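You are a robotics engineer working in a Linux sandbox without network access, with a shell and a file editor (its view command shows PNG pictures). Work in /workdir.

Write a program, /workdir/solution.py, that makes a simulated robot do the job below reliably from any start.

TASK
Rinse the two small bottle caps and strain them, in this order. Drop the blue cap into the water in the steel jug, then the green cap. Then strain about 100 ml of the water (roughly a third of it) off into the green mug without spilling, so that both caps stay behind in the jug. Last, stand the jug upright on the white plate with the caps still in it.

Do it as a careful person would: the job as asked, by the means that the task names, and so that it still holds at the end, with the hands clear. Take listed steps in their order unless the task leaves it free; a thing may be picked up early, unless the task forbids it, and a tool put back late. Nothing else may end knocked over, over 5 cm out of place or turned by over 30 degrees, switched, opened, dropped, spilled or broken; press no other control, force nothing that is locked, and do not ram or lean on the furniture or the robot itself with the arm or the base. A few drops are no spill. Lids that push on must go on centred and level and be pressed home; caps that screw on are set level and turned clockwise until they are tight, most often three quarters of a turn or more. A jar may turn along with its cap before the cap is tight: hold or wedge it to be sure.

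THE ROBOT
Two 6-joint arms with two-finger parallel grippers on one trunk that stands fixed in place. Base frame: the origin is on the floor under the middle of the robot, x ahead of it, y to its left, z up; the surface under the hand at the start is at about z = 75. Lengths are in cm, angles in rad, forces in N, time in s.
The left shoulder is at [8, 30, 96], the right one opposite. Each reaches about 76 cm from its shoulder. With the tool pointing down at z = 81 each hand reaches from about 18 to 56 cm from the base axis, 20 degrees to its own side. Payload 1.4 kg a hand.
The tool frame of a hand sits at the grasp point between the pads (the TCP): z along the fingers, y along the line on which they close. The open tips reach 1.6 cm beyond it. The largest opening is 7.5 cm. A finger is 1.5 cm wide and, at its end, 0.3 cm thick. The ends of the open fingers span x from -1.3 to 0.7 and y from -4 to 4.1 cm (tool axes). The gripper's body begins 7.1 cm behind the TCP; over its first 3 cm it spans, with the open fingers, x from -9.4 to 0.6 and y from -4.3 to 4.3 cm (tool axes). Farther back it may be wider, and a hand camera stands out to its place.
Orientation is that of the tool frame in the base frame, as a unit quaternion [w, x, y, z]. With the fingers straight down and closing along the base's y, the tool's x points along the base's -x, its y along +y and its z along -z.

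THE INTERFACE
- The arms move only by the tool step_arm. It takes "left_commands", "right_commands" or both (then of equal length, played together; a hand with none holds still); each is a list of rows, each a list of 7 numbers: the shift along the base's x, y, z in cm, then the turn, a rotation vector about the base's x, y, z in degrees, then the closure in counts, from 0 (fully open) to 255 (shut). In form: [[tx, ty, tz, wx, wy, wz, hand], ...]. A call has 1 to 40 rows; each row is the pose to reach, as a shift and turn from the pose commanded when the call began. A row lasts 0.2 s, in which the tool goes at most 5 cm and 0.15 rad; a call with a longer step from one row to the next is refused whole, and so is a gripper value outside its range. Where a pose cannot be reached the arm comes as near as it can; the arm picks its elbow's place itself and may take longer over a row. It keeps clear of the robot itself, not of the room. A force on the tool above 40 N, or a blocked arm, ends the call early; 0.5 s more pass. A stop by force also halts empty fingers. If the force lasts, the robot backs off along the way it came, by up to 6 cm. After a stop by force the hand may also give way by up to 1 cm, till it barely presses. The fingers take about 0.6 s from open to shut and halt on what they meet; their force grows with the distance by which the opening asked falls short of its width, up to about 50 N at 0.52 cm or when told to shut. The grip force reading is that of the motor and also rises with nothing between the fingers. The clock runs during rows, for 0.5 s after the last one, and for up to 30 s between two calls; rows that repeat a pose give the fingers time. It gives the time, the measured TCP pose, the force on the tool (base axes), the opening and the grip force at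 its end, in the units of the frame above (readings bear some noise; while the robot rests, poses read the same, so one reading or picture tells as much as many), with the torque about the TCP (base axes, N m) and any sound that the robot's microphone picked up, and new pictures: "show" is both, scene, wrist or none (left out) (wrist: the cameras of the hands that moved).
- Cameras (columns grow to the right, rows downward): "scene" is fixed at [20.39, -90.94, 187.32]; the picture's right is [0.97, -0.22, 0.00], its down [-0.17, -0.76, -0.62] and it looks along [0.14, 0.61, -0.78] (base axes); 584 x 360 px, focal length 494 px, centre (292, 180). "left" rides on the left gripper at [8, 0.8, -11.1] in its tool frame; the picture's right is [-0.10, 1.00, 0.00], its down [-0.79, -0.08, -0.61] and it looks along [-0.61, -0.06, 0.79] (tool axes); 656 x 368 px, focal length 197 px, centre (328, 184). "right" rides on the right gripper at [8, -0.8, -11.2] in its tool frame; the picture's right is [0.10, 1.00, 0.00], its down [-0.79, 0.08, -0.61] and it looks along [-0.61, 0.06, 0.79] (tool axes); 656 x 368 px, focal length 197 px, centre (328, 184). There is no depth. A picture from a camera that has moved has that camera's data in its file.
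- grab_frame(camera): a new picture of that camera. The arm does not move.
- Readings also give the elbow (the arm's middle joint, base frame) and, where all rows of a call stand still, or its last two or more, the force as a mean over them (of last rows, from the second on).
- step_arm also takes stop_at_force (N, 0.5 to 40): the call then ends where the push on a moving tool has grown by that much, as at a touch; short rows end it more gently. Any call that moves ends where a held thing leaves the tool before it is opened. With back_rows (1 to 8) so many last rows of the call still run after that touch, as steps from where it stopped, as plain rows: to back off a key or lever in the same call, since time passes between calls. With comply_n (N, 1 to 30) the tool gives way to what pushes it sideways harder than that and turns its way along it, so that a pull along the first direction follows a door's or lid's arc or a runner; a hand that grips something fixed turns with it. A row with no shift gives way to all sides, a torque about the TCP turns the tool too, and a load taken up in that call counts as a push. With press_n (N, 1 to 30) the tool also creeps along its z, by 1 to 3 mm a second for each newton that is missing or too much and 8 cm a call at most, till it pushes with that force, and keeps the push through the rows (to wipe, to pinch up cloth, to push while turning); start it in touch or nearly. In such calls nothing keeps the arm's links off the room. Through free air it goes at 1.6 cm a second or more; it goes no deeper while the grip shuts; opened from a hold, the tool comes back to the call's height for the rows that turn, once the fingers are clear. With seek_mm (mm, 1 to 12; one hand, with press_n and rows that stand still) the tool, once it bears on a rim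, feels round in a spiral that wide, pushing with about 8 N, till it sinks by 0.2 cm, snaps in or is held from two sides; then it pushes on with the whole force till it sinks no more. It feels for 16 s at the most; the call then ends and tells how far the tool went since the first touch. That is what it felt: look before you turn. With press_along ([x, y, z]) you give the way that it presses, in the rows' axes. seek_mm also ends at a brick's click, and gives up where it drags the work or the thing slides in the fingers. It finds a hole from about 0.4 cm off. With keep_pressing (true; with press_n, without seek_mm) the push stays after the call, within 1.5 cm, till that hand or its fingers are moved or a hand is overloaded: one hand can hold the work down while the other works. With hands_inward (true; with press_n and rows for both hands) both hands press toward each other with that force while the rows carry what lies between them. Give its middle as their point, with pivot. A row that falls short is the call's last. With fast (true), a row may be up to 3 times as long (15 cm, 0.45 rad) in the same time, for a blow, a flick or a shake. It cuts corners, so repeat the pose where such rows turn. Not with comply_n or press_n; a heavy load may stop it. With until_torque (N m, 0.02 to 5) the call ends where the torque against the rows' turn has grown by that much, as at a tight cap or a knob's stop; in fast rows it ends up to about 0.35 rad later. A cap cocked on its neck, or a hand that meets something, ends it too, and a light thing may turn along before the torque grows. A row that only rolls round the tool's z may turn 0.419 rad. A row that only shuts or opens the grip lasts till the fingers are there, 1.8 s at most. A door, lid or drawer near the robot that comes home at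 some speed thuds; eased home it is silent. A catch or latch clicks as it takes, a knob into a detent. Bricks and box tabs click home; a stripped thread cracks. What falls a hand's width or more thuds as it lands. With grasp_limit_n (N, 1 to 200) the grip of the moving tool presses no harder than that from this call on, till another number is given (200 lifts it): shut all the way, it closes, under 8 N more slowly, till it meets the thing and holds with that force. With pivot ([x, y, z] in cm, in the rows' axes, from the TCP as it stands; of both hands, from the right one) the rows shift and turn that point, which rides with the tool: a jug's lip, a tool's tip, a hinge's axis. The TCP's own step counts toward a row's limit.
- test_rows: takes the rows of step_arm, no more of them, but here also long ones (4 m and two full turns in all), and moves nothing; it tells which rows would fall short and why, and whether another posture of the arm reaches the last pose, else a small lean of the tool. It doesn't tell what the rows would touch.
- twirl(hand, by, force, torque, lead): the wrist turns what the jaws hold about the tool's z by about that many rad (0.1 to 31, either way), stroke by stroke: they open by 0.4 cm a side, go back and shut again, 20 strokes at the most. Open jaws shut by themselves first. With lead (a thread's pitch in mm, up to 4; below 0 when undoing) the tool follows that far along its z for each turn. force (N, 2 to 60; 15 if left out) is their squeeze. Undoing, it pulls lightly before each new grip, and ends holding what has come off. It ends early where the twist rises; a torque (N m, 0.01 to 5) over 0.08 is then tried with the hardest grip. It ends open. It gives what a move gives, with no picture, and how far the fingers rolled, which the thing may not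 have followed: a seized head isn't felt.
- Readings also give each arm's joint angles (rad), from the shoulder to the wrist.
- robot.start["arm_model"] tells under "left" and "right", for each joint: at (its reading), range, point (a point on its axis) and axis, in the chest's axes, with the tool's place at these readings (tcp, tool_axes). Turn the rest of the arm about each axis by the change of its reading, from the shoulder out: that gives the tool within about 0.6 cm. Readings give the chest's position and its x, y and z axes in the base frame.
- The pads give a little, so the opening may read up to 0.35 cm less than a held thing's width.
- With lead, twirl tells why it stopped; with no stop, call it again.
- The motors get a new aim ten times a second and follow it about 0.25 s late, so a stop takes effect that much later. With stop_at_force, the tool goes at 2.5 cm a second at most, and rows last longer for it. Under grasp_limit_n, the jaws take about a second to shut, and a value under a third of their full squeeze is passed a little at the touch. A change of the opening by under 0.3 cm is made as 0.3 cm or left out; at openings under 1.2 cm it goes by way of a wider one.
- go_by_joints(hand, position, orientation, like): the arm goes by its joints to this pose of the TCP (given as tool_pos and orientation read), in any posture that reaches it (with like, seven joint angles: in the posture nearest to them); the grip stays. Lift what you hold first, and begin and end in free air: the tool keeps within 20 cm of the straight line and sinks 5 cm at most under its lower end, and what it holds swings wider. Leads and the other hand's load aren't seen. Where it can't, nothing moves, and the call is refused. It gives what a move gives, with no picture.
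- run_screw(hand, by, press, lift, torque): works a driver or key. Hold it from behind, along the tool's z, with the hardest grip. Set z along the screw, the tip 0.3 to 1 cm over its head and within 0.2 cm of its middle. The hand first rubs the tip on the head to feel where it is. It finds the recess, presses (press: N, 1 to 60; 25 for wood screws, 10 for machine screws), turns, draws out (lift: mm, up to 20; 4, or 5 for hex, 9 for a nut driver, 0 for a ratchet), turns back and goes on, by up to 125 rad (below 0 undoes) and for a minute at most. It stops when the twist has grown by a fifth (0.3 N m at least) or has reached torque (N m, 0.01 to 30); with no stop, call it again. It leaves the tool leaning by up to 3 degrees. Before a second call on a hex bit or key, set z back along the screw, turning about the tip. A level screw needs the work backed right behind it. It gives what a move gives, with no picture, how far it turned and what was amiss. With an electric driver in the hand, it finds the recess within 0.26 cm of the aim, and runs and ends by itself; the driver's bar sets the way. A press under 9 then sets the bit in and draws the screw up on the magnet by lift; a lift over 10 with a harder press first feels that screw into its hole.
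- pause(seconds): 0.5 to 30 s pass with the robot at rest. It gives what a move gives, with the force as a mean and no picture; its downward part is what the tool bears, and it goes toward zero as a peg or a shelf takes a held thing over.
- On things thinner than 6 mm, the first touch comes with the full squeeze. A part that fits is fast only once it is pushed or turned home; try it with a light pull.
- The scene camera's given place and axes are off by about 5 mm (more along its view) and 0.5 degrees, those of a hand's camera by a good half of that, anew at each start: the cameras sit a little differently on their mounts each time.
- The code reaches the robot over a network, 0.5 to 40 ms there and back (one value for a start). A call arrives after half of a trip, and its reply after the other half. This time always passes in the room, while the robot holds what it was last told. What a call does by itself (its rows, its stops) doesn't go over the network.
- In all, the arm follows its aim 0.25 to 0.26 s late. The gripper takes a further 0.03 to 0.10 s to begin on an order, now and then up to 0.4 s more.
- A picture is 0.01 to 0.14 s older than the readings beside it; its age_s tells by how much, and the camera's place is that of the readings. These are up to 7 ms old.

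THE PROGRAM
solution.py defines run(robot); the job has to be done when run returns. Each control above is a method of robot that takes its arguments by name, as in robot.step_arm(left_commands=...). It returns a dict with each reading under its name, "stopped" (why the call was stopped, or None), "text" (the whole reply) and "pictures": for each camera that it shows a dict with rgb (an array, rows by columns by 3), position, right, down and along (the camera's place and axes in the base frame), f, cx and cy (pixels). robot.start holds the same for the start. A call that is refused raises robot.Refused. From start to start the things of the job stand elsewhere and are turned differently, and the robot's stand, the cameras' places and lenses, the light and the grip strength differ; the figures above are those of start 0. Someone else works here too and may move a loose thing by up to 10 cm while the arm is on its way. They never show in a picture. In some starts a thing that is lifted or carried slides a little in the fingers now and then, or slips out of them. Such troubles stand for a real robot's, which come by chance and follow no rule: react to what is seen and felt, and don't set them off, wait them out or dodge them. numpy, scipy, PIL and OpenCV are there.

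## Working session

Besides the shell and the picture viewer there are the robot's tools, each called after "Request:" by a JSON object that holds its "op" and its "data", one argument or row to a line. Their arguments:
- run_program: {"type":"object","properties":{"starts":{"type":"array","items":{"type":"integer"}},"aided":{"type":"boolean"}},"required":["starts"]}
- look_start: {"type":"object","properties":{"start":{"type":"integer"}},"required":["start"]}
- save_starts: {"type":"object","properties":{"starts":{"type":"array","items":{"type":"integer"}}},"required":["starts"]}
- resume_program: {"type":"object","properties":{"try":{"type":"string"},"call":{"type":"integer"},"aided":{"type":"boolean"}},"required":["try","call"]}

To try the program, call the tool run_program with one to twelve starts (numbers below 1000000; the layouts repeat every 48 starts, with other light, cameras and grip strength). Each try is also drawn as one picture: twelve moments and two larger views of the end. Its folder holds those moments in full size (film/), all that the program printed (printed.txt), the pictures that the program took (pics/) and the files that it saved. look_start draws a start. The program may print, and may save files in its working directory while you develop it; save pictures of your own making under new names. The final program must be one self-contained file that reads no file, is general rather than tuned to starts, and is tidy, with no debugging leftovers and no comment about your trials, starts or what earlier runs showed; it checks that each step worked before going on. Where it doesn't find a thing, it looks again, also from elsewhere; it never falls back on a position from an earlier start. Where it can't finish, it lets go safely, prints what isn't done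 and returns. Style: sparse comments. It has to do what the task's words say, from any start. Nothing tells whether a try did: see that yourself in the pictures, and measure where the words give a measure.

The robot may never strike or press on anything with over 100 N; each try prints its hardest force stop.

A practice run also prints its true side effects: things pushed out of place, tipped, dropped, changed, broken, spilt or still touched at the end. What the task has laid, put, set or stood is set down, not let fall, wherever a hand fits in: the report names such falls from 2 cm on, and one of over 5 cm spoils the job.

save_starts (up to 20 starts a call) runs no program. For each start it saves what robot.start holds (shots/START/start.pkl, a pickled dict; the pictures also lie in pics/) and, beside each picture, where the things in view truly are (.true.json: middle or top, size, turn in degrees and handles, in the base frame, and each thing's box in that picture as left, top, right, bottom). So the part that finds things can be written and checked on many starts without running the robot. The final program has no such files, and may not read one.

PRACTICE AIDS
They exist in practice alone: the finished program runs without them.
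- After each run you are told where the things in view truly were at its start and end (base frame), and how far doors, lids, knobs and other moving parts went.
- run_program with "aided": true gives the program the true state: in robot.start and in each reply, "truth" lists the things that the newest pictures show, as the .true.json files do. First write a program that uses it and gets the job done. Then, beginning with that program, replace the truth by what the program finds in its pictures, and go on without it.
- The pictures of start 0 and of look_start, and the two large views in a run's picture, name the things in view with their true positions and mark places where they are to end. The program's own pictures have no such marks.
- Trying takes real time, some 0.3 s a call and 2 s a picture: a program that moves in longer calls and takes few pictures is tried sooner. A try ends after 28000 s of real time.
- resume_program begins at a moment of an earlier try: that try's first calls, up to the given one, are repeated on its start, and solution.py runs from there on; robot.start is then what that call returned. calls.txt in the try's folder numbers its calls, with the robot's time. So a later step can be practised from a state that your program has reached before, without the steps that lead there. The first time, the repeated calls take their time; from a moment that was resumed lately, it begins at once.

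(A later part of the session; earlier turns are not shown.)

```bash
cd /workdir; sed -n 66,86p dev/p7_jug.py; cat dev/p8_run.py dev/xdev.py dev/x10.py; cat dev/t76.py dev/t77.py
```

```text
    def plate_options(self, arm, tool):
        plate = self.cell.place("plate")
        obstacles = self.cell.obstacles(arm, ("jug", "plate"), alone=True)
        grip = HANDLE_GRIPS[0]._replace(pose=tool)
        for short in (0.0, 1.5):
            for turn in rad(np.arange(-75, 76, 15)):
                out = arm.outward(plate)
                J = standing(plate - heading(out) * short, out + np.pi + turn, PLATE_FLOOR)
                if self.skin_room(J, obstacles) > 1:
                    yield self.grip_cost(arm, grip, J, obstacles) + abs(turn) + 4 * short, J

    def resting_places(self):
        """Free spots on the table with every heading of the jug."""
        obstacles = self.cell.obstacles(self.cell.arms["left"], ("jug",), alone=True)
        poses = (standing((x, y), yaw) for x, y, yaw in
                 grid(np.arange(32, 61, 4), np.arange(-24, 29, 4), rad(np.arange(0, 360, 20))))
        return [J for J in poses if self.cell.supports(J[:3, 3], JUG_FOOT) and self.skin_room(J, obstacles) > 3]

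    def plan(self, options):
        """The first grip on the way to one for which there are options, and where it has to leave the jug, if at all."""
        cell, J = self.cell, self.cell.things["jug"]


# ---------------------------------------------------------------- the job

def persist(step, recover, tries):
    """Repeats a step till it works. Gives the last trouble if it never does."""
    for _ in range(tries):
        try:
            step()
            return None
        except Trouble as trouble:
            last = trouble
            print(f"trouble: {trouble}")
        try:
            recover()
        except Trouble as trouble:
            print(f"trouble: {trouble}")
    return last


def work(cell, first=0):
    blue, green, jug = Cap(cell, "blue"), Cap(cell, "green"), Jug(cell)
    steps = [("find the jug, the mug and the plate", cell.survey, cell.clear, cell.clear),
             ("drop the blue cap into the jug", blue.rinse, blue.recover, blue.let_go),
             ("drop the green cap into the jug", green.rinse, green.recover, green.let_go),
             ("strain 100 ml into the mug", jug.strain, jug.recover, jug.let_go),
             ("stand the jug on the plate", jug.serve, jug.recover, jug.let_go)]
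    for i, (_, step, recover, let_go) in list(enumerate(steps))[first:]:
        trouble = persist(step, recover, 7)
        if trouble:
            persist(let_go, recover, 2)
            print(f"gave up ({trouble}); not done: " + ", ".join(what for what, *_ in steps[i:]))
            return
    persist(cell.clear, lambda: None, 2)
    print("done")


def run(robot):
    work(Cell(robot))


import pickle, time
LOG, TRUTH, MOVES, CALLS, SEEN = [], {}, [], [0], {}
np.set_printoptions(precision=2, suppress=True, linewidth=190)
T0 = time.time()
NOW = [0.0]
_print = print


def print(*a):
    _print("%3d %5.0fs %4.0fr" % (CALLS[0], NOW[0], time.time() - T0), *a)


def _note(reply):
    NOW[0] = reply.get("time", NOW[0])
    for t in reply.get("truth", []):
        n = {3.2: 'blue', 2.7: 'green', 11.6: 'mug', 12.5: 'jug', 20.0: 'plate'}.get(t['size'][0], t["name"])
        if n in TRUTH and n in ("mug", "plate") and np.linalg.norm(np.subtract(t["centre"], TRUTH[n]["centre"])) > 0.3:
            print("   TRUTH", n, "went", TRUTH[n]["centre"], "->", t["centre"])
        TRUTH[n], SEEN[n] = t, CALLS[0]
    return reply


def tpose(n):
    t = TRUTH[n]
    c = np.array(t["centre"]) - heading(rad(t["yaw"])) * (1.85 if n in ("jug", "mug") else 0)
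    return standing(c, rad(t["yaw"]))


def err(P, n):
    if n not in TRUTH:
        return ""
    T = tpose(n)
    return np.r_[P[:2, 3] - T[:2, 3], np.degrees(wrap(bearing(P[:3, 0]) - bearing(T[:3, 0]))) * (n in ("jug", "mug"))]


def jt(J=None):
    if "jug" not in TRUTH:
        return "" if J is None else "J %s tilt %.1f" % (J[:3, 3], np.degrees(np.arccos(J[2, 2])))
    t = TRUTH["jug"]
    s = "true %s yaw %s tilt %s (call %d)" % (t["centre"], t["yaw"], t["tilt"], SEEN.get("jug", -1))
    if J is not None:
        s += " | believed %s yaw %.0f tilt %.1f" % (apply(J, [1.85, 0, 5.5]), np.degrees(bearing(J[:3, 0])), np.degrees(np.arccos(min(1, J[2, 2]))))
    return s


def keep(cell, tag, v):
    v.index = len(LOG)
    LOG.append(dict(tag=tag, jpg=cv2.imencode(".jpg", v.rgb.astype(np.uint8), [cv2.IMWRITE_JPEG_QUALITY, 98, cv2.IMWRITE_JPEG_SAMPLING_FACTOR, cv2.IMWRITE_JPEG_SAMPLING_FACTOR_444])[1], pose=v.pose, f=v.f, centre=v.centre, free=np.packbits(v.free), time=cell.last["time"], truth=dict(TRUTH),
                    things=dict(cell.things), tools={h: a.pose for h, a in cell.arms.items()}, widths={h: a.width for h, a in cell.arms.items()}, calls=CALLS[0], notes=[]))


class Spy:
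    def __init__(self, robot):
        self._r = robot

    def __getattr__(self, k):
        a = getattr(self._r, k)
        if k in ("step_arm", "grab_frame", "pause"):
            def call(**kw):
                CALLS[0] += 1
                r = _note(a(**kw))
                if k != "grab_frame" and (r.get("sound") or r.get("stopped")):
                    print("   [", r.get("sound"), r.get("stopped"), "]")
                return r
            return call
        return a


def wrapped(cls, name):
    def deco(f):
        inner = getattr(cls, name)
        setattr(cls, name, lambda self, *a, **kw: f(inner, self, *a, **kw))
    return deco


@wrapped(Arm, "look")
def _(inner, self, learn=False):
    n, before = len(self.cal.shots), self.pose
    v = inner(self, learn)
    if len(self.cal.shots) == n and learn:
        print("   look", len(LOG), self.name, "not located")
    elif self.cal.count(self.name) > 8 and gap(before, self.pose)[0] > 0.15:
        print("   look", len(LOG), self.name, "shift", self.pose[:3, 3] - before[:3, 3])
    keep(self.cell, self.name, v)
    return v


@wrapped(Cell, "scene")
def _(inner, self):
    v = inner(self)
    keep(self, "scene", v)
    return v


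@wrapped(Arm, "step")
def _(inner, self, rows, **kw):
    r = inner(self, rows, **kw)
    x = np.array(rows[-1])
    cmd = nudged(self.command, np.r_[x[:3], rad(x[3:6])], self.command[:3, 3])
    MOVES.append(dict(arm=self.name, cmd=self.kin.ik(cmd), q=self.q, ways=self.ways, load=self.load, own=self.kin.torques(self.q), all=self.torques(self.q), call=CALLS[0], force=self.reading("force"), width=self.width))
    return r


@wrapped(Arm, "through")
def _(inner, self, poses, loads=None):
    inner(self, poses, loads)
    d, a = gap(self.pose, poses[-1])
    if d > 0.6 or a > rad(1.5):
        print("   off", self.name, self.pose[:3, 3] - poses[-1][:3, 3], "%.1f deg" % np.degrees(a), "load %.2f" % self.load)


@wrapped(Arm, "relax")
def _(inner, self):
    before, lead = self.pose, self.command[:3, 3] - self.aim(self.q, self.ways, 0.0)[:3, 3]
    inner(self)
    print("   relax", self.name, "lead", lead, "went", self.pose[:3, 3] - before[:3, 3], self.reading("force"), jt())


@wrapped(Arm, "jaws")
def _(inner, self, width, force=200):
    inner(self, width, force)
    if width == 0:
        print("   shut", self.name, self.width, self.reading("grip_force"))


_find, _near, _droop, _steps, _water, _inside = find, find_near, jug_droop, blue_steps, mug_water, shows_inside


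def note(views, *what):
    for v in views:
        if hasattr(v, "index"):
            LOG[v.index]["notes"].append(what)
    return [getattr(v, "index", -1) for v in views]


def find(views, name, *a, **kw):
    T, s = _find(views, name, *a, **kw)
    i = note(views, name, T, s)
    if len(a) < 3 and not QUIET:
        print("   find", i, name, "%.2f" % s, T[:2, 3], err(T, name))
    return T, s


QUIET = []


def find_near(views, name, T):
    r = _near(views, name, T)
    if not QUIET:
        print("   near", [getattr(v, "index", -1) for v in views], name, "%.2f hidden %.2f" % r[1:], r[0][:2, 3] - T[:2, 3], err(r[0], name))
    return r


@wrapped(Cell, "note")
def _(inner, self, name, T, views):
    inner(self, name, T, views)
    if name == "mug":
        print("   ear", err(self.things[name], name), "votes %.2f" % self.votes.max())


@wrapped(Cell, "moved")
def _(inner, self, name, views):
    QUIET.append(1)
    before = self.things[name]
    r = inner(self, name, views)
    QUIET.pop()
    _, s, h = _near(self.unobstructed(name, views), name, before)
    if r or s + 1.2 * self.SURE[name] * h < self.SURE[name] or len(views) > 1:
        print("   moved?", [v.index for v in views], name, r, "near %.2f hidden %.2f" % (s, h), self.place(name)[:2] - before[:2, 3], err(self.things[name], name))
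    return r


def jug_droop(view, expected):
    a = _droop(view, expected)
    note([view], "droop", view.pose, expected, a)
    DROOP[0] = a
    if not expected or np.isnan(a):
        print("   foot", getattr(view, "index", -1), "%.1f" % np.degrees(a))
    return a


DROOP = [None]


@wrapped(Jug, "update")
def _(inner, self):
    DROOP[0] = None
    v = inner(self)
    t = TRUTH.get("jug", {})
    J = self.cell.things["jug"]
    print("   hang", v.index, "seen", None if DROOP[0] is None else round(np.degrees(DROOP[0] - self.zero), 1), "droop %.1f tilt %.1f" % (np.degrees(self.droop), np.degrees(np.arccos(min(1, J[2, 2])))),
          "true", t.get("tilt"), t and np.subtract(apply(J, [1.85, 0, 5.5]), t["centre"]))
    return v


def blue_steps(view, T):
    c = _steps(view, T)
    s = np.nan_to_num(c)
    print("   steps", note([view], "steps", T, c), "peak %.3f at %.0f ml, from %.1f" % (s.max(), 39.6 * (MUG_LEVELS[np.argmax(s)] - MUG_FLOOR), MUG_LEVELS[np.argmax(np.isfinite(c))]))
    return c


def shows_inside(view, J, name):
    a = _inside(view, J, name)
    print("   inside", note([view], "inside", J, name, a), name, "%.1f" % a, TRUTH.get(name, {}).get("centre", ""))
    return a


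def gname(grip):
    T = grip.pose
    return "%s lean %.0f at %.0f" % ("handle" if grip.on_handle else "rim", np.degrees(np.arccos(-T[2, 2])), np.degrees(bearing(T[:3, 3])))


@wrapped(Jug, "plan")
def _(inner, self, options):
    t = time.time()
    arm, grip, rest = inner(self, options)
    print("plan", options.__name__, arm.name, gname(grip), None if rest is None else (rest[:2, 3], round(np.degrees(bearing(rest[:3, 0])))), "%.1fs" % (time.time() - t))
    return arm, grip, rest


@wrapped(Jug, "tip")
def _(inner, self, pour, keep):
    print("tip az %.0f skew %.0f rise %.1f water %.0f keep %.0f" % (np.degrees(wrap(pour.azimuth - self.arm.outward(self.cell.place("mug")))), np.degrees(pour.skew), pour.rise, self.water, keep))
    inner(self, pour, keep)


@wrapped(Jug, "measure")
def _(inner, self):
    inner(self)
    print("MUG %.0f kept %.0f sum %.0f" % (self.poured, self.water, self.poured + self.water))


def dump(cell, name, **more):
    c = cell.calibration
    state = dict(things=cell.things, calls=CALLS[0], truth=TRUTH, **more,
                 arms={h: {k: v for k, v in a.__dict__.items() if k not in ("cell", "cal", "kin")} for h, a in cell.arms.items()})
    state["cal"] = dict(x=c.x, shots=c.shots, given=c.scene_given, scene={k: v for k, v in c.scene.__dict__.items() if k != "cache"})
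    state["start"] = {k: v for k, v in cell.robot.start.items() if k in ("arm_model", "chest position", "left_orientation", "right_orientation", "left_tool_pos", "right_tool_pos")}
    state["start"]["pictures"] = {h: dict(p, rgb=np.zeros((2, 2, 3))) for h, p in cell.robot.start["pictures"].items()}
    pickle.dump(state, open(name + ".pkl", "wb"))
    print("== dumped", name, "at call", CALLS[0])


def restore(robot, path):
    state = pickle.load(open(path, "rb"))
    now = robot.start
    robot = Spy(robot)
    robot.start = {**now, **state["start"]}
    cell = Cell(robot)
    cell.last = now
    c, s = cell.calibration, state["cal"]
    v = View.__new__(View)
    v.__dict__.update(s["scene"], cache={})
    c.begin(v)
    c.x, c.shots, c.scene_given = s["x"], s["shots"], s["given"]
    cell.things = state["things"]
    cell.brink = state.get("brink", cell.brink)
    TRUTH.update(state["truth"])
    CALLS[0] = state["calls"]
    for h, a in cell.arms.items():
        a.__dict__.update(state["arms"][h])
        a.load = a.load or 0.0
    return cell


def save():
    pickle.dump((LOG, MOVES), open("log.pkl", "wb"))


def traced(cls, name):
    inner = getattr(cls, name)
    def f(self, *a, **kw):
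        print(">>", cls.__name__, getattr(self, "name", ""), name, *[getattr(x, "name", x) for x in a if isinstance(x, (str, Arm))])
        r = inner(self, *a, **kw)
        if cls is Jug and name in ("set_down",):
            print("   after", name, jt(self.cell.things["jug"]), self.arm and self.arm.width)
        return r
    setattr(cls, name, f)


for _c, _ns in ((Cap, "pick drop in_jug"), (Jug, "take carry set_down put_down measure tip strain serve"), (Cell, "study")):
    for _n in _ns.split():
        traced(_c, _n)


def empty_mug(cell, arms=None):
    """Practice only: the spill report then tells what was in the mug."""
    mug = cell.place("mug")
    best = []
    for arm in arms or cell.arms.values():
        obstacles = cell.obstacles(arm, ("mug",))
        out = arm.outward(mug)
        ear = bearing(cell.things["mug"][:3, 0])
        for side, lean, high in grid([-1, 1], rad([25, 40, 55]), [12, 18]):
            at = mug + heading(out + side * np.pi / 2) * 3.7 + UP * 7.3 - heading(out) * (1.5 * lean - 0.3)
            T = tips_at(at + heading(out) * 1.5, out, lean)
            up = tool_pose(at + UP * high, out, rad(90))
            way = [T, shifted(T, UP * 5), up] + [turned(up, heading(out) * a * side, up[:3, 3]) for a in rad([40, 80, 112])]
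            if all(arm.ik(P) is not None and arm.kin.margin(arm.ik(P)) > 0.02 for P in way):
                room = min(obstacles.room(arm.balls(arm.ik(P), 3)) for P in way)
                best.append((-min(room, 3) + lean + high / 20 + 2 * (abs(wrap(out + side * np.pi / 2 - ear)) < 0.6), arm, way))
    _, arm, way = min(best, key=lambda b: b[0])
    print("emptying the mug with", arm.name, _)
    arm.jaws(3.0)
    arm.travel(way[1], 2.0)
    arm.line(way[0], 1.0)
    arm.jaws(0)
    for P in way[1:]:
        arm.line(P, 2, 0.12)
    cell.robot.pause(seconds=3)
    print("mug", TRUTH.get("mug"))


def run(robot):
    _note(robot.start)
    cell = Cell(Spy(robot))
    survey, strain = cell.survey, Jug.strain
    def first():
        survey()
        dump(cell, "s1", brink=cell.brink)
    cell.survey = first
    def second(self):
        if "s2" not in SEEN:
            SEEN["s2"] = 1
            dump(cell, "s2", brink=cell.brink)
        strain(self)
    Jug.strain = second
    try:
        work(cell)
        dump(cell, "s9", brink=cell.brink)
    finally:
        save()
import sys;sys.path.insert(0,'dev')
from lib import *
K=kins(shot(0)[0])
L,M=pickle.load(open(sys.argv[1]+'/log.pkl','rb'));lo,hi=eval(sys.argv[2]);prev={}
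for m in M:
    k=K[m['arm']];Q=k.fk(m['q'])
    if lo<=m['call']<=hi and m['cmd'] is not None:
        C=k.fk(m['cmd'])
        print(m['call'],m['arm'],'tool',Q[:3,3],'lean %.0f'%np.degrees(np.arccos(-Q[2,2])),'lead',C[:3,3]-Q[:3,3],'%.1f cm %.1f deg'%(gap(C,Q)[0],np.degrees(gap(C,Q)[1])),'dq',np.degrees(m['cmd']-m['q']),'F',m['force'],'load %.2f'%m['load'],'w',m['width'])
        print('      q',m['q'],'extra torque',m['all']-m['own'],'own',m['own'])
print(K['left'].range)
import sys;sys.path.insert(0,'dev')
from plan_test import *
def lead(arm,T,grip,kg=0.48):
    q=arm.ik(T);arm.load_at=apply(inverse(grip.pose),[0,0,4])
    return gap(arm.aim(q,np.array([0,-1,-1,-1,0,0]),kg),arm.kin.fk(q))[0]
for s in eval(sys.argv[1]):
    cell=mk(s);[cell.things.pop(n) for n in CAP_SIZE];jug=Jug(cell);out=[];t=time.time()
    for opt,kg in((jug.pour_options,.48),(jug.plate_options,.38)):
        for _ in range(3):
            a,g,rest=jug.plan(opt);out.append(a.name[0]+gname(g)+' L%.1f'%lead(a,shifted(cell.things['jug']@g.pose,UP*3.5),g,kg))
            if rest is None:
                jug.arm,jug.grip,jug.as_taken=a,g,g.pose;break
            cell.things['jug']=rest;jug.arm=None;out.append('-> L%.1f'%lead(a,shifted(rest@g.pose,UP*3.5),g,kg))
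        c,p=cheapest(opt(a,g.pose),'x')
        if isinstance(p,Pour):
            cell.things['jug']=pour_pose(cell.place('mug'),p,0);out.append('POUR sk%.0f L%.1f |'%(np.degrees(p.skew),lead(a,cell.things['jug']@g.pose,g)))
        else: out.append('PLATE L%.1f'%lead(a,shifted(p@g.pose,UP*3.5),g,kg))
    print(s,*out,'%.0fs'%(time.time()-t),flush=True)
```

```bash
cd /workdir; cat dev/p0_geom.py dev/p5_cell.py dev/p6_caps.py
```

```text
import copy
from collections import namedtuple

import cv2
import numpy as np
from numpy.lib.stride_tricks import sliding_window_view
from scipy.optimize import least_squares
from scipy.spatial.transform import Rotation

TABLE = 75.0
UP = np.array([0.0, 0.0, 1.0])
rad = np.radians


# ---------------------------------------------------------------- geometry

def rot(vec):
    return cv2.Rodrigues(np.asarray(vec, float))[0]


def rotvec(R):
    return Rotation.from_matrix(R).as_rotvec()


def unit(v):
    v = np.asarray(v, float)
    return v / np.linalg.norm(v)


def frame(R, p):
    T = np.eye(4)
    T[:3, :3], T[:3, 3] = R, p
    return T


def inverse(T):
    return frame(T[:3, :3].T, -T[:3, :3].T @ T[:3, 3])


def apply(T, points):
    return np.asarray(points, float) @ T[:3, :3].T + T[:3, 3]


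def shifted(T, by):
    return frame(T[:3, :3], T[:3, 3] + by)


def turned(T, vec, pivot):
    R = rot(vec)
    return frame(R @ T[:3, :3], pivot + R @ (T[:3, 3] - pivot))


def gap(A, B):
    """Distance and angle between two poses."""
    return np.linalg.norm(A[:3, 3] - B[:3, 3]), np.linalg.norm(rotvec(A[:3, :3] @ B[:3, :3].T))


def between(A, B, step, turn):
    """Poses along the straight way from A to B, without A."""
    v, d = rotvec(B[:3, :3] @ A[:3, :3].T), B[:3, 3] - A[:3, 3]
    n = int(max(np.linalg.norm(d) / step, np.linalg.norm(v) / turn)) + 1
    return [frame(rot(v * s) @ A[:3, :3], A[:3, 3] + d * s) for s in np.arange(1, n + 1) / n]


def wrap(a):
    return (a + np.pi) % (2 * np.pi) - np.pi


def heading(a):
    return np.array([np.cos(a), np.sin(a), 0.0])


def bearing(v):
    return np.arctan2(v[1], v[0])


def standing(xy, yaw=0.0, lift=0.0):
    return frame(rot(UP * yaw), [xy[0], xy[1], TABLE + lift])


def tool_pose(pos, azimuth, lean):
    """Fingers leaning from straight down toward the azimuth, with the camera trailing."""
    z = heading(azimuth) * np.sin(lean) - UP * np.cos(lean)
    y = heading(azimuth + np.pi / 2)
    return frame(np.column_stack([np.cross(y, z), y, z]), pos)


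def tips_at(pos, azimuth, lean):
    T = tool_pose(pos, azimuth, lean)
    return shifted(T, -1.6 * T[:3, 2])


def ring(radius, z, n=48):
    a = np.arange(n) * 2 * np.pi / n
    return np.column_stack([radius * np.cos(a), radius * np.sin(a), np.full(n, z)])


def blur(a, sigma):
    return cv2.GaussianBlur(a, (0, 0), sigma)


class Kinematics:
    """Six joints: a yaw, three parallel pitches, a wrist yaw and a roll."""
    JOINTS = [0, 1, 3, 4, 5, 6]

    def __init__(self, model, chest):
        J = self.JOINTS
        self.at = np.array(model["at"])[J]
        self.range = np.array(model["range"])[J]
        self.point = P = np.array(model["point"])[J] + chest
        self.axis = A = np.array([unit(model["axis"][j]) for j in J])
        axes = Rotation.from_matrix(np.array(model["tool_axes"]).T).as_matrix()
        self.home = frame(axes, np.array(model["tcp"]) + chest)
        self.base = P[0] * [1, 1, 0]
        out = np.cross(A[1], UP)
        self.yaw0 = bearing(out)
        wrist = P[5] + A[5] * ((P[4] - P[5]) @ A[5])
        flat = [np.array([(p - self.base) @ out, p[2]]) for p in (P[1], P[2], P[3], wrist)]
        links = np.diff(flat, axis=0)
        self.shoulder = flat[0]
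        self.length = np.linalg.norm(links, axis=1)
        self.slope0 = np.arctan2(links[:, 1], links[:, 0])
        self.wrist = apply(inverse(self.home), wrist)
        self.swing0 = np.arcsin(axes[:, 2] @ A[1])
        self.swing_sign = np.sign(np.cross(A[4], axes[:, 2]) @ A[1])
        self.roll_sign = np.sign(A[5] @ axes[:, 2])

    def chain(self, q):
        T, out = np.eye(4), []
        for p, a, d in zip(self.point, self.axis, q - self.at):
            R = rot(a * d)
            T = T @ frame(R, p - R @ p)
            out.append(T)
        return out

    def fk(self, q):
        return self.chain(q)[-1] @ self.home

    def ik(self, T):
        """Elbow-up joint angles for a tool pose, or None beyond the reach."""
        z = T[:3, 2]
        w = apply(T, self.wrist) - self.base
        yaw = bearing(w)
        c, s = np.cos(yaw), np.sin(yaw)
        swing = np.arcsin(np.clip(z[1] * c - z[0] * s, -1, 1))
        pitch = wrap(np.arctan2(z[2], z[0] * c + z[1] * s) + np.pi / 2) - np.pi / 2
        a, b, hand = self.length
        d = np.array([np.hypot(w[0], w[1]) - hand * np.cos(pitch), w[2] - hand * np.sin(pitch)]) - self.shoulder
        cos_bend = (d @ d - a * a - b * b) / (2 * a * b)
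        if abs(cos_bend) > 1:
            return None
        bend = np.arccos(cos_bend)
        upper = bearing(d) + np.arctan2(b * np.sin(bend), a + b * cos_bend)
        drop = self.slope0 - [upper, upper - bend, pitch]
        q = self.at + [wrap(yaw - self.yaw0) * self.axis[0, 2], drop[0], drop[1] - drop[0], drop[2] - drop[1],
                       (swing - self.swing0) * self.swing_sign, 0]
        M = self.fk(q)[:3, :3].T @ T[:3, :3]
        q[5] = wrap(q[5] + self.roll_sign * np.arctan2(M[1, 0], M[0, 0]))
        return q

    def margin(self, q):
        """Room to the nearest joint stop; a straight elbow counts as one."""
        bend = self.slope0[0] - self.slope0[1] + q[2] - self.at[2]
        return min((q - self.range[:, 0]).min(), (self.range[:, 1] - q).min(), 0.5 * (bend - 0.1))

    def places(self, q):
        """Joint points, joint axes and the tool pose."""
        chain = self.chain(q)
        return (np.array([apply(T, p) for T, p in zip(chain, self.point)]),
                np.array([T[:3, :3] @ a for T, a in zip(chain, self.axis)]), chain[-1] @ self.home)

    def torques(self, q, load=0.0, load_at=(0, 0, 0)):
        """Rough gravity torques (N m), with a load (kg) at a place in the tool frame."""
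        P, A, T = self.places(q)
        masses = [(1.2, (P[1] + P[2]) / 2, 2), (1.0, (P[2] + P[3]) / 2, 3), (0.4, P[3], 3), (0.4, P[4], 4),
                  (0.7, apply(T, [-4, 0, -10]), 6), (load, apply(T, load_at), 6)]
        out = np.zeros(6)
        for kg, c, n in masses:
            r = c - P[:n]
            out[:n] += 0.098 * kg * (r[:, 0] * A[:n, 1] - r[:, 1] * A[:n, 0])
        return out


# ---------------------------------------------------------------- the workplace

class Cell:
    """The robot, its calibration and what is known about the things on the table."""
    # Radius, inward angle, height, azimuth from the radius and lean of the poses that calibrate an arm.
    ROUND = [(42, -5, 94, 80, 25), (44, 30, 94, -90, -15), (50, 10, 100, -30, 25), (48, 40, 94, 70, 25),
             (44, 50, 96, 100, -15), (34, 15, 94, 100, -15), (34, 30, 94, -10, 25), (34, 5, 94, -100, -15)]
    SWEEP = [(40, 0), (58, 25), (58, -22), (36, -30), (36, 30), (66, 0), (26, 0), (52, 45), (52, -45)]
    SURE = {"blue": 0.35, "green": 0.35, "mug": 0.2, "plate": 0.5, "jug": 0.5}
    # The table's near edge may face any of these ways.
    EDGE = np.array([heading(a) for a in rad(np.arange(-40, 41, 10))])
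    HEIGHT = {"blue": 1, "green": 1, "mug": 6, "plate": 1, "jug": 9}

    def __init__(self, robot):
        self.robot, self.last = robot, robot.start
        chest = np.array(robot.start["chest position"])
        self.kinematics = {name: Kinematics(robot.start["arm_model"][name], chest) for name in ("left", "right")}
        self.calibration = Calibration(self.kinematics)
        self.arms = {name: Arm(self, name) for name in self.kinematics}
        self.things = {}
        self.visits = []
        self.votes = np.zeros(len(EAR_HEADINGS))
        self.brink = np.full(len(self.EDGE), np.inf)

    def place(self, name):
        return self.things[name][:3, 3]

    def note(self, name, T, views):
        if name == "mug":
            # From some sides the mug hides its handle, so the pictures of it are pooled.
            stayed = name in self.things and gap(T, self.things[name])[0] < 3
            self.votes = self.votes * (0.7 if stayed else 0.05) + sum(ear_votes(view, T) for view in views)
            T = standing(T[:3, 3], EAR_HEADINGS[np.argmax(self.votes)])
        self.things[name] = T
        self.brink = np.minimum(self.brink, self.EDGE @ T[:3, 3] - min(COLUMNS[name][0][1], 6))

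    def supports(self, point, radius):
        """Whether the table is sure to be under a disc, judged by where things have stood."""
        return (self.EDGE @ point - radius > self.brink).all()

    def obstacles(self, arm, skip=(), alone=False):
        """What is in an arm's way; alone counts on the other arm being parked."""
        things = {name: T for name, T in self.things.items() if name not in skip}
        other = arm.other
        return Obstacles(things, other.balls(other.ik(other.rest) if alone else other.q))

    def scene(self):
        view = View(self.robot.grab_frame(camera="scene")["pictures"]["scene"])
        if self.calibration.scene is not None:
            view.pose = self.calibration.scene.pose
        for arm in self.arms.values():
            view.hide(arm.balls(arm.q))
        return view

    def calibrate(self):
        for arm in self.arms.values():
            arm.line(shifted(arm.pose, UP * 11))
        for arm in self.arms.values():
            arm.park()
        scene = self.scene()
        scene.rgb = (scene.rgb + self.scene().rgb) / 2
        self.calibration.begin(scene)
        for name in EDGES:
            self.spot(name, [scene])
        for arm in self.arms.values():
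            for radius, inward, z, azimuth, lean in self.ROUND:
                arm.travel(tool_pose(arm.polar(radius, rad(inward), z), -arm.side * rad(inward + azimuth), rad(lean)))
                arm.look(learn=True)
            arm.park()
        for name in list(self.things):
            self.spot(name, [scene])

    def survey(self):
        if self.calibration.scene is None:
            self.calibrate()
        for name in ("jug", "mug", "plate"):
            self.study(name)
        self.clear()
        scene = self.scene()
        for name in CAP_SIZE:
            self.things.pop(name, None)
            self.spot(name, [scene])

    def clear(self):
        for arm in self.arms.values():
            arm.rise(14)
            arm.park()

    def nearest(self, point):
        return min(self.arms.values(), key=lambda arm: arm.distance(point))

    def unobstructed(self, name, views):
        """The pictures with what other tall things cover masked."""
        tall = {other: T for other, T in self.things.items() if other != name and other in ("jug", "mug")}
        return [view.without(tall) for view in views]

    def spot(self, name, views, anywhere=False):
        """Notes where the pictures show a thing; False if they do not."""
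        views = self.unobstructed(name, views)
        known = name in self.things
        T, score = find(views, name, self.place(name) if known else None)
        if score < self.SURE[name] and known and anywhere:
            T, score = find(views, name)
        if score > self.SURE[name]:
            self.note(name, T, views)
        return score > self.SURE[name]

    def moved(self, name, views):
        """Whether the pictures show that a thing has left its place. Its new place is noted if they show that too."""
        views, before, sure = self.unobstructed(name, views), self.things[name], self.SURE[name]
        near, credit, hidden = find_near(views, name, before)
        if credit > sure and gap(near, before)[0] > 1.2:
            self.note(name, near, views)
        credit += 1.2 * sure * hidden
        T, score = find(views, name, before[:3, 3])
        if score > max(sure, credit + 0.15) and gap(T, before)[0] > 1.2:
            self.note(name, T, views)
        return self.things[name] is not before or credit < 0.6 * sure

    def glance(self, skip=(), busy=None):
        """Keeps track of things, and tells whether any has been moved."""
        scene, changed = self.scene(), False
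        for name, before in list(self.things.items()):
            if name not in skip and self.moved(name, [scene]):
                if self.things[name] is before and name not in CAP_SIZE:
                    self.study(name, busy)
                changed |= gap(self.things[name], before)[0] > 1.2
        return changed

    def peek(self, arm, target, distance=20.0, slant=(20, 40)):
        """A picture of a point from a place that has not been tried in vain, or None."""
        T = arm.vantage(target, distance, rad(slant))
        if T is None:
            return None
        arm.travel(T)
        view = arm.look(learn=True)
        self.visits.append(view.eye)
        return view

    def study(self, name, busy=None, slant=(20, 40)):
        """Takes a close look at a thing with a hand that is not busy, and searches the table if need be."""
        self.visits = []
        hints = 2 * (name in self.things)
        sweep = list(self.SWEEP)
        for _ in range(16):
            if not hints and not sweep:
                break
            target = self.place(name) + UP * self.HEIGHT[name] if hints else np.array([*sweep.pop(0), TABLE + 4])
            arm = busy.other if busy else self.nearest(target)
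            if not busy:
                arm.other.park()
            view = self.peek(arm, target, 20.0 if hints else 28.0, slant) or self.peek(arm, target, 28.0, (0, 55))
            if view and self.spot(name, [view], anywhere=True):
                if np.linalg.norm((self.place(name) - target)[:2]) < 5:
                    return view
                hints = 1
            elif hints == 2 and self.spot(name, [self.scene()], anywhere=True) or hints:
                hints -= 1
        raise Trouble(f"cannot find the {name}")


# ---------------------------------------------------------------- the caps

def cheapest(options, complaint):
    """The option whose first item, its cost, is least."""
    best = min(options, key=lambda option: option[0], default=[np.inf])
    if not np.isfinite(best[0]):
        raise Trouble(complaint)
    return best


class Cap:
    OPENING, FORCE = 5.5, 14

    def __init__(self, cell, name):
        self.cell, self.name = cell, name
        self.diameter = 2 * CAP_SIZE[name][0]
        self.arm = self.picked_at = None
        self.doubtful = False

    def held(self):
        return self.arm is not None and self.arm.closure == 255 and self.arm.width > 0.8

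    def drop_options(self, arm):
        """Tool poses with the fingertips just inside the jug's mouth."""
        mouth = self.cell.place("jug") + UP * (JUG_HEIGHT - 0.3)
        obstacles = self.cell.obstacles(arm, ("jug", self.name), alone=True)
        for lean in rad([5, 20, 35, 45]):
            T = tips_at(mouth, arm.outward(mouth), lean)
            yield 3 * lean + arm.effort([T, shifted(T, UP * 6)], obstacles, 4.0), T

    def grasp_options(self):
        centre = self.cell.place(self.name)
        on_plate = np.linalg.norm(centre - self.cell.place("plate"))
        skip = [self.name] + ["plate"] * int(on_plate < PLATE_RADIUS)
        if "plate" in skip:
            centre = centre + UP * np.interp(on_plate, [4.5, PLATE_RADIUS - 1.5], [PLATE_FLOOR, PLATE_HEIGHT])
        for arm in self.cell.arms.values():
            onward = min(cost for cost, _ in self.drop_options(arm)) + arm.distance(centre) / 10
            obstacles = self.cell.obstacles(arm, skip, alone=True)
            for lean in rad([0, 15, 30, 45]):
                for turn in rad(np.arange(-120, 121, 15)):
                    # A leaning finger meets the cap with the lower corner of its tip.
                    azimuth = arm.outward(centre) + turn
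                    T = tips_at(centre + UP * 0.25 + (UP + heading(azimuth)) * 0.75 * np.sin(lean), azimuth, lean)
                    way = [shifted(T, UP * z) for z in (0.2, 4, 8, 13)]
                    cost = onward + 5 * lean + abs(turn) + arm.effort(way, obstacles, self.OPENING)
                    yield cost, arm, T, 13 - 6 * lean

    def pick(self):
        cell, name = self.cell, self.name
        _, arm, T, hover = cheapest(self.grasp_options(), f"no room to grasp the {name} cap")
        self.arm = arm
        planned = cell.place(name)
        arm.other.park()
        arm.jaws(self.OPENING)
        arm.travel(shifted(T, UP * hover))
        if cell.glance([name], arm):
            raise Trouble(f"things around the {name} cap are not where they were")
        arm.other.park()
        for height in (3.0, 0.0):
            if not cell.spot(name, [arm.look(learn=True)]) or np.linalg.norm(cell.place(name) - planned) > 1.5:
                raise Trouble(f"the {name} cap is not where it was")
            self.picked_at = shifted(T, cell.place(name) - planned)
            arm.line(shifted(self.picked_at, UP * height), 1.0 + height / 2)
        arm.settle(self.picked_at)
        arm.jaws(0, self.FORCE)
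        if not 0.8 < arm.width < self.diameter + 0.5:
            arm.jaws(self.OPENING)
            raise Trouble(f"missed the {name} cap")
        arm.line(shifted(self.picked_at, UP * 13), 2.0)

    def drop(self):
        cell, arm = self.cell, self.arm
        cell.glance([self.name], arm)
        arm.other.park()
        _, T = cheapest(self.drop_options(arm), "the jug is out of reach")
        planned = cell.things["jug"]
        arm.travel(shifted(T, UP * 6))
        J, score, _ = find_near([arm.look()], "jug", planned)
        if score < cell.SURE["jug"] or gap(J, planned)[0] > 1.2:
            if not cell.spot("jug", [cell.scene()]):
                cell.study("jug", busy=arm)
                arm.other.park()
            J = cell.things["jug"]
            if gap(J, planned)[0] > 1.5:
                raise Trouble("the jug is not where it was")
        goal = shifted(T, J[:3, 3] - planned[:3, 3])
        for height in (1.8, 0.0):
            arm.line(shifted(goal, UP * height), 1.2)
            arm.settle(shifted(goal, UP * height), 0.25)
        if not self.held():
            raise Trouble(f"lost the {self.name} cap")
        arm.jaws(arm.width + 1.0)
        arm.line(shifted(goal, UP * 6))
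        arm.jaws(7.5)

    def in_jug(self, let_go_inside):
        """Looks into the jug. A cap let go inside it also counts if it is hidden there and shows nowhere else."""
        cell = self.cell
        views = []
        for slant in ((0, 7), (5, 14)):
            views.append(cell.study("jug", slant=slant))
            if shows_inside(views[-1], cell.things["jug"], self.name) > 2:
                return True
        return let_go_inside and not any(cell.spot(self.name, [view], True) for view in views + [cell.scene()])

    def rinse(self):
        cell, name = self.cell, self.name
        if not self.held():
            cell.glance()
            if self.doubtful or name not in cell.things:
                seen = cell.spot(name, [cell.scene()], anywhere=True)
                if not seen and self.picked_at is not None and self.in_jug(False):
                    return cell.things.pop(name)
                cell.study(name)
            self.pick()
        self.drop()
        if not self.in_jug(True):
            raise Trouble(f"the {name} cap is not in the jug")
        cell.things.pop(name)

    def recover(self):
        self.doubtful = True
        if self.arm:
            self.arm.rise(16)
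            if not self.held():
                self.arm.jaws(7.5)

    def let_go(self):
        if self.held():
            self.arm.travel(shifted(self.picked_at, UP * 13))
            self.arm.line(shifted(self.picked_at, UP * 0.2), 1.5)
            self.arm.jaws(self.OPENING)
        self.recover()
```

```bash
cd /workdir; sed -n 1,400p runs/026_start23/printed.txt | sed -n '/dumped s2/,$p' | cut -c1-220 | head -70; python3 dev/t76.py runs/026_start23 112,124; python3 dev/t76.py runs/027_start23 100,112
```

```text
101   230s  383r == dumped s2 at call 101
101   230s  383r >> Jug  strain
101   230s  383r >> Cell  study mug
104   244s  406r    find [39] mug 0.53 [ 61.59 -10.28] [-1.44 -0.42 -0.04]
104   244s  406r    ear [-1.44 -0.42 -3.  ] votes 0.35
105   244s  408r >> Cell  study jug
108   258s  430r    find [41] jug 0.74 [48.97 13.45] [-1.55 -0.25 -7.13]
108   258s  432r plan pour_options right handle lean 65 at 0 None 1.5s
109   267s  446r >> Jug  take right
118   283s  485r    shut right 1.25 55.2
119   287s  504r    [ None stopped in row 16 (right hand): the arm was blocked; the commanded pose is now the measured one ]
120   289s  514r    relax right lead [0.25 0.32 0.93] went [0.1  0.11 0.26] [-1.5, -1.1, -1.2] true [48.5, 11.4, 80.9] yaw -119.0 tilt 5 (call 120)
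122   292s  526r    off right [0.28 0.72 1.23] 2.2 deg load 0.00
123   294s  529r trouble: the right arm was stopped: stopped in row 16 (right hand): the arm was blocked; the commanded pose is now the measured one
124   301s  543r >> Jug  strain
124   301s  543r >> Cell  study mug
126   308s  558r    find [44] mug 0.51 [ 61.56 -10.34] [-1.47 -0.48  0.63]
126   308s  558r    ear [-1.47 -0.48 -3.  ] votes 0.53
127   308s  560r >> Cell  study jug
130   322s  584r    find [46] jug 0.78 [47.83 12.45] [-1.61 -0.3  -2.33]
130   322s  585r plan pour_options right handle lean 65 at 0 None 1.5s
131   330s  597r >> Jug  take right
139   346s  630r    shut right 1.27 55.2
140   350s  651r    [ None stopped in row 16 (right hand): the arm was blocked; the commanded pose is now the measured one ]
141   352s  657r    relax right lead [0.25 0.31 0.96] went [0.12 0.17 0.25] [0.4, -0.2, -0.2] true [47.4, 10.0, 80.9] yaw -119.0 tilt 5 (call 141)
143   355s  674r    off right [0.47 0.75 1.35] 3.1 deg load 0.00
144   357s  677r trouble: the right arm was stopped: stopped in row 16 (right hand): the arm was blocked; the commanded pose is now the measured one
145   364s  693r >> Jug  strain
145   364s  693r >> Cell  study mug
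147   371s  711r    find [49] mug 0.52 [ 61.44 -10.19] [-1.59 -0.33 -1.59]
147   371s  711r    ear [-1.59 -0.33 -3.  ] votes 0.65
148   371s  714r >> Cell  study jug
151   385s  743r    find [51] jug 0.80 [46.59 11.25] [-1.59 -0.22  0.21]
151   385s  745r plan pour_options right handle lean 65 at 0 None 1.6s
152   394s  769r >> Jug  take right
162   411s  824r    shut right 1.25 54.0
163   416s  849r    [ None stopped in row 16 (right hand): the arm was blocked; the commanded pose is now the measured one ]
164   417s  863r    relax right lead [0.21 0.29 0.91] went [0.12 0.15 0.28] [-0.5, -0.3, 0.1] true [46.1, 8.6, 81.1] yaw -122.0 tilt 7 (call 164)
166   421s  882r    off right [0.28 0.59 1.03] 1.9 deg load 0.00
167   422s  885r trouble: the right arm was stopped: stopped in row 16 (right hand): the arm was blocked; the commanded pose is now the measured one
168   429s  901r >> Jug  strain
168   429s  901r >> Cell  study mug
170   436s  920r    find [54] mug 0.54 [ 61.53 -10.27] [-1.5  -0.41 -0.17]
170   436s  920r    ear [-1.5  -0.41 -3.  ] votes 0.78
171   436s  925r >> Cell  study jug
174   450s  952r    find [56] jug 0.66 [45.89 10.03] [-1.32 -0.32  2.25]
174   450s  954r plan pour_options right handle lean 65 at 0 None 1.7s
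175   459s  970r >> Jug  take right
186   478s 1022r    shut right 1.25 55.0
187   482s 1041r    [ None stopped in row 16 (right hand): the arm was blocked; the commanded pose is now the measured one ]
188   483s 1052r    relax right lead [0.23 0.3  0.91] went [0.13 0.22 0.21] [-0.4, -0.2, 0.5] true [45.2, 7.2, 81.1] yaw -121.0 tilt 6 (call 188)
190   487s 1067r    off right [0.27 0.58 1.04] 2.2 deg load 0.00
191   488s 1071r trouble: the right arm was stopped: stopped in row 16 (right hand): the arm was blocked; the commanded pose is now the measured one
192   496s 1090r >> Jug  strain
192   496s 1090r >> Cell  study mug
194   503s 1108r    find [59] mug 0.55 [ 61.52 -10.31] [-1.52 -0.45 -0.21]
194   503s 1108r    ear [-1.52 -0.45 -3.  ] votes 0.85
195   503s 1111r >> Cell  study jug
198   517s 1143r    find [61] jug 0.63 [44.52  8.5 ] [-1.46 -0.27  4.38]
198   517s 1144r plan pour_options right handle lean 65 at 0 None 1.6s
199   525s 1162r >> Jug  take right
207   541s 1208r    shut right 1.25 54.7
208   546s 1229r    [ None stopped in row 16 (right hand): the arm was blocked; the commanded pose is now the measured one ]
209   547s 1237r    relax right lead [0.24 0.32 0.89] went [0.18 0.14 0.34] [-1.1, -0.7, -0.5] true [44.2, 5.8, 81.0] yaw -119.0 tilt 6 (call 209)
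211   550s 1254r    off right [0.4  0.78 1.26] 2.6 deg load 0.00
212   552s 1257r trouble: the right arm was stopped: stopped in row 16 (right hand): the arm was blocked; the commanded pose is now the measured one
213   560s 1276r >> Jug  strain
213   560s 1276r >> Cell  study mug
215   566s 1293r    find [64] mug 0.51 [ 61.62 -10.31] [-1.41 -0.45  0.37]
215   566s 1293r    ear [-1.41 -0.45 -3.  ] votes 0.88
112 right tool [44.31  6.68 86.62] lean 71 lead [-0.16 -0.09 -0.38] 0.4 cm 0.5 deg dq [-0.01  0.27  0.23 -0.02 -0.13 -0.03] F [-0.1, -0.2, 2.1] load 0.00 w 5.51
      q [ 0.68  0.57  2.12 -0.77  1.24 -0.15] extra torque [0. 0. 0. 0. 0. 0.] own [0.   8.7  4.34 1.2  0.05 0.  ]
113 right tool [44.53  6.53 86.83] lean 72 lead [ 0.04 -0.1   0.76] 0.8 cm 0.9 deg dq [-0.39 -1.06  0.2   0.19 -0.86  0.3 ] F [-0.2, 0.3, -0.8] load 0.00 w 5.51
      q [ 0.67  0.57  2.12 -0.78  1.24 -0.15] extra torque [0. 0. 0. 0. 0. 0.] own [0.   8.69 4.35 1.2  0.05 0.  ]
116 right tool [46.52 10.03 84.41] lean 72 lead [-0.17  0.12 -0.4 ] 0.4 cm 0.8 deg dq [ 0.13  0.42 -0.37  0.66 -0.2   0.2 ] F [-3.3, -3.8, 0.9] load 0.00 w 5.51
      q [ 0.7   0.74  1.94 -0.79  1.27 -0.13] extra torque [0. 0. 0. 0. 0. 0.] own [0.   9.8  4.38 1.21 0.04 0.  ]
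117 right tool [46.27 10.17 83.97] lean 72 lead [-0.11  0.11 -0.38] 0.4 cm 0.9 deg dq [ 0.12  0.39 -0.54  1.02 -0.2  -0.3 ] F [-2.8, -3.1, 2.0] load 0.00 w 5.51
      q [ 0.71  0.75  1.94 -0.79  1.27 -0.13] extra torque [0. 0. 0. 0. 0. 0.] own [0.   9.81 4.35 1.21 0.04 0.  ]
118 right tool [46.36 10.11 83.97] lean 72 lead [-0.2   0.16 -0.38] 0.5 cm 1.2 deg dq [ 0.12  0.39 -0.54  1.02 -0.37  0.44] F [-3.8, -4.1, 2.7] load 0.00 w 1.25
      q [ 0.71  0.75  1.94 -0.79  1.27 -0.15] extra torque [0. 0. 0. 0. 0. 0.] own [0.   9.82 4.35 1.21 0.04 0.  ]
119 right tool [45.73  9.25 84.71] lean 67 lead [2.08 2.38 8.18] 8.8 cm 15.0 deg dq [ 0.01 -3.33 -1.91 -9.82 -1.56  0.35] F [-0.4, -0.6, -2.4] load 0.48 w 1.27
      q [ 0.7   0.68  1.93 -0.61  1.28 -0.13] extra torque [ 0.    2.78  2.    1.17  0.12 -0.  ] own [ 0.    9.66  4.62  1.17  0.05 -0.  ]
120 right tool [45.68  9.16 84.62] lean 67 lead [-0.19 -0.24 -0.84] 0.9 cm 1.7 deg dq [ 0.    0.58 -0.17  1.18  0.25  0.18] F [-1.5, -1.1, -1.2] load 0.00 w 1.27
      q [ 0.7   0.68  1.94 -0.62  1.28 -0.13] extra torque [0. 0. 0. 0. 0. 0.] own [ 0.    9.63  4.59  1.18  0.05 -0.  ]
121 right tool [46.06  9.53 85.42] lean 69 lead [-0.57 -0.6  -1.64] 1.8 cm 4.0 deg dq [ 0.    0.58 -0.17  3.47  0.36  0.18] F [-1.7, -1.1, -0.9] load 0.00 w 5.54
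      q [ 0.7   0.68  1.94 -0.66  1.28 -0.13] extra torque [0. 0. 0. 0. 0. 0.] own [0.   9.65 4.61 1.19 0.05 0.  ]
122 right tool [44.49  6.46 94.64] lean 71 lead [-0.57 -1.   -1.66] 2.0 cm 4.5 deg dq [-0.4  -0.07  0.25  4.44  0.07 -0.67] F [-0.4, 0.0, -2.5] load 0.00 w 5.54
      q [ 0.67  0.36  2.03 -0.47  1.24 -0.14] extra torque [0. 0. 0. 0. 0. 0.] own [0.   8.17 5.33 1.2  0.05 0.  ]
123 right tool [44.56  6.38 94.67] lean 71 lead [-0.64 -0.91 -1.69] 2.0 cm 4.6 deg dq [-0.17 -0.07  0.25  4.5   0.47 -0.56] F [-1.2, 0.4, -3.3] load 0.00 w 7.49
      q [ 0.66  0.36  2.03 -0.47  1.23 -0.14] extra torque [0. 0. 0. 0. 0. 0.] own [0.   8.17 5.33 1.2  0.05 0.  ]
124 right tool [ 25.36 -53.07 100.3 ] lean 7 lead [-1.08 -0.92 -2.03] 2.5 cm 5.1 deg dq [-2.83  3.98  0.22  0.22 -0.32 -0.3 ] F [1.5, -2.1, -0.3] load 0.00 w 7.49
      q [-0.85  0.18  1.52  1.33  1.62  0.01] extra torque [0. 0. 0. 0. 0. 0.] own [ 0.    6.63  5.18  0.26 -0.02  0.  ]
[[-2.58  3.02]
 [-1.54  2.06]
 [ 0.03  3.05]
 [-1.54  1.54]
 [ 0.03  3.11]
 [-2.06  2.06]]
102 right tool [46.54 10.12 84.03] lean 71 lead [0.84 1.39 4.76] 5.0 cm 7.3 deg dq [ 0.1  -2.82 -1.06 -3.48 -1.24  0.76] F [0.1, -0.4, -0.7] load 0.29 w 1.25
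      q [ 0.71  0.75  1.93 -0.77  1.28 -0.15] extra torque [0.   1.72 1.2  0.74 0.06 0.  ] own [0.   9.85 4.38 1.21 0.04 0.  ]
103 right tool [45.28  9.04 84.6 ] lean 67 lead [1.52 1.17 4.07] 4.5 cm 7.8 deg dq [-0.22 -1.56 -1.07 -5.24 -0.38  0.27] F [0.1, 0.6, -0.5] load 0.48 w 1.25
      q [ 0.7   0.67  1.97 -0.65  1.27 -0.15] extra torque [0.   2.76 1.98 1.18 0.12 0.  ] own [0.   9.52 4.53 1.18 0.05 0.  ]
104 right tool [45.31  8.82 84.82] lean 67 lead [1.08 1.09 3.46] 3.8 cm 6.5 deg dq [ 0.07 -1.59 -0.62 -4.39 -0.14  0.39] F [-0.8, 0.3, -2.7] load 0.48 w 1.25
      q [ 0.7   0.66  1.96 -0.62  1.27 -0.15] extra torque [0.   2.75 1.99 1.17 0.12 0.  ] own [0.   9.49 4.58 1.17 0.05 0.  ]
105 right tool [44.82  8.1  85.33] lean 63 lead [2.6  2.82 8.47] 9.3 cm 16.9 deg dq [  0.05  -2.78  -2.25 -11.82  -1.51   0.01] F [0.2, 0.3, -2.6] load 0.48 w 1.27
      q [ 0.7   0.61  1.95 -0.5   1.29 -0.14] extra torque [ 0.    2.71  1.99  1.13  0.13 -0.  ] own [ 0.    9.36  4.75  1.15  0.06 -0.  ]
106 right tool [45.28  8.78 84.72] lean 66 lead [1.06 1.06 3.8 ] 4.1 cm 7.6 deg dq [-0.05 -1.94  0.13 -5.81 -0.59  0.09] F [-0.8, 0.1, -1.1] load 0.48 w 1.27
      q [ 0.7   0.66  1.96 -0.6   1.28 -0.15] extra torque [0.   2.75 1.99 1.16 0.12 0.  ] own [0.   9.51 4.6  1.17 0.05 0.  ]
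107 right tool [45.07  8.55 84.25] lean 65 lead [1.29 1.31 4.6 ] 5.0 cm 8.3 deg dq [-0.11 -2.53 -0.6  -5.13 -0.97  0.05] F [-0.5, 0.2, -0.8] load 0.48 w 1.27
      q [ 0.7   0.66  1.96 -0.59  1.29 -0.15] extra torque [0.   2.73 1.97 1.15 0.12 0.  ] own [0.   9.48 4.57 1.16 0.05 0.  ]
108 right tool [44.8   8.09 83.89] lean 64 lead [1.53 1.75 5.03] 5.5 cm 9.6 deg dq [ 0.07 -2.29 -0.98 -6.4  -0.92  0.25] F [0.4, -0.2, -0.4] load 0.48 w 1.27
      q [ 0.7   0.65  1.97 -0.57  1.29 -0.15] extra torque [0.   2.71 1.95 1.14 0.13 0.  ] own [0.   9.42 4.55 1.15 0.06 0.  ]
109 right tool [45.73  9.82 83.39] lean 70 lead [-1.32 -1.21 -4.17] 4.5 cm 7.4 deg dq [ 0.01  2.79 -0.07  4.74  0.12 -0.39] F [-3.7, -4.4, 7.0] load 0.00 w 1.27
      q [ 0.71  0.74  1.96 -0.77  1.27 -0.14] extra torque [0. 0. 0. 0. 0. 0.] own [0.   9.73 4.3  1.2  0.05 0.  ]
110 right tool [45.95  9.74 83.66] lean 71 lead [-0.68  0.07 -1.08] 1.3 cm 1.5 deg dq [ 0.48  0.88  0.39  0.03 -0.03  0.29] F [-0.4, -1.8, 2.8] load 0.00 w 1.27
      q [ 0.7   0.74  1.96 -0.77  1.27 -0.14] extra torque [0. 0. 0. 0. 0. 0.] own [0.   9.73 4.32 1.2  0.05 0.  ]
[[-2.58  3.02]
 [-1.54  2.06]
 [ 0.03  3.05]
 [-1.54  1.54]
 [ 0.03  3.11]
 [-2.06  2.06]]
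```

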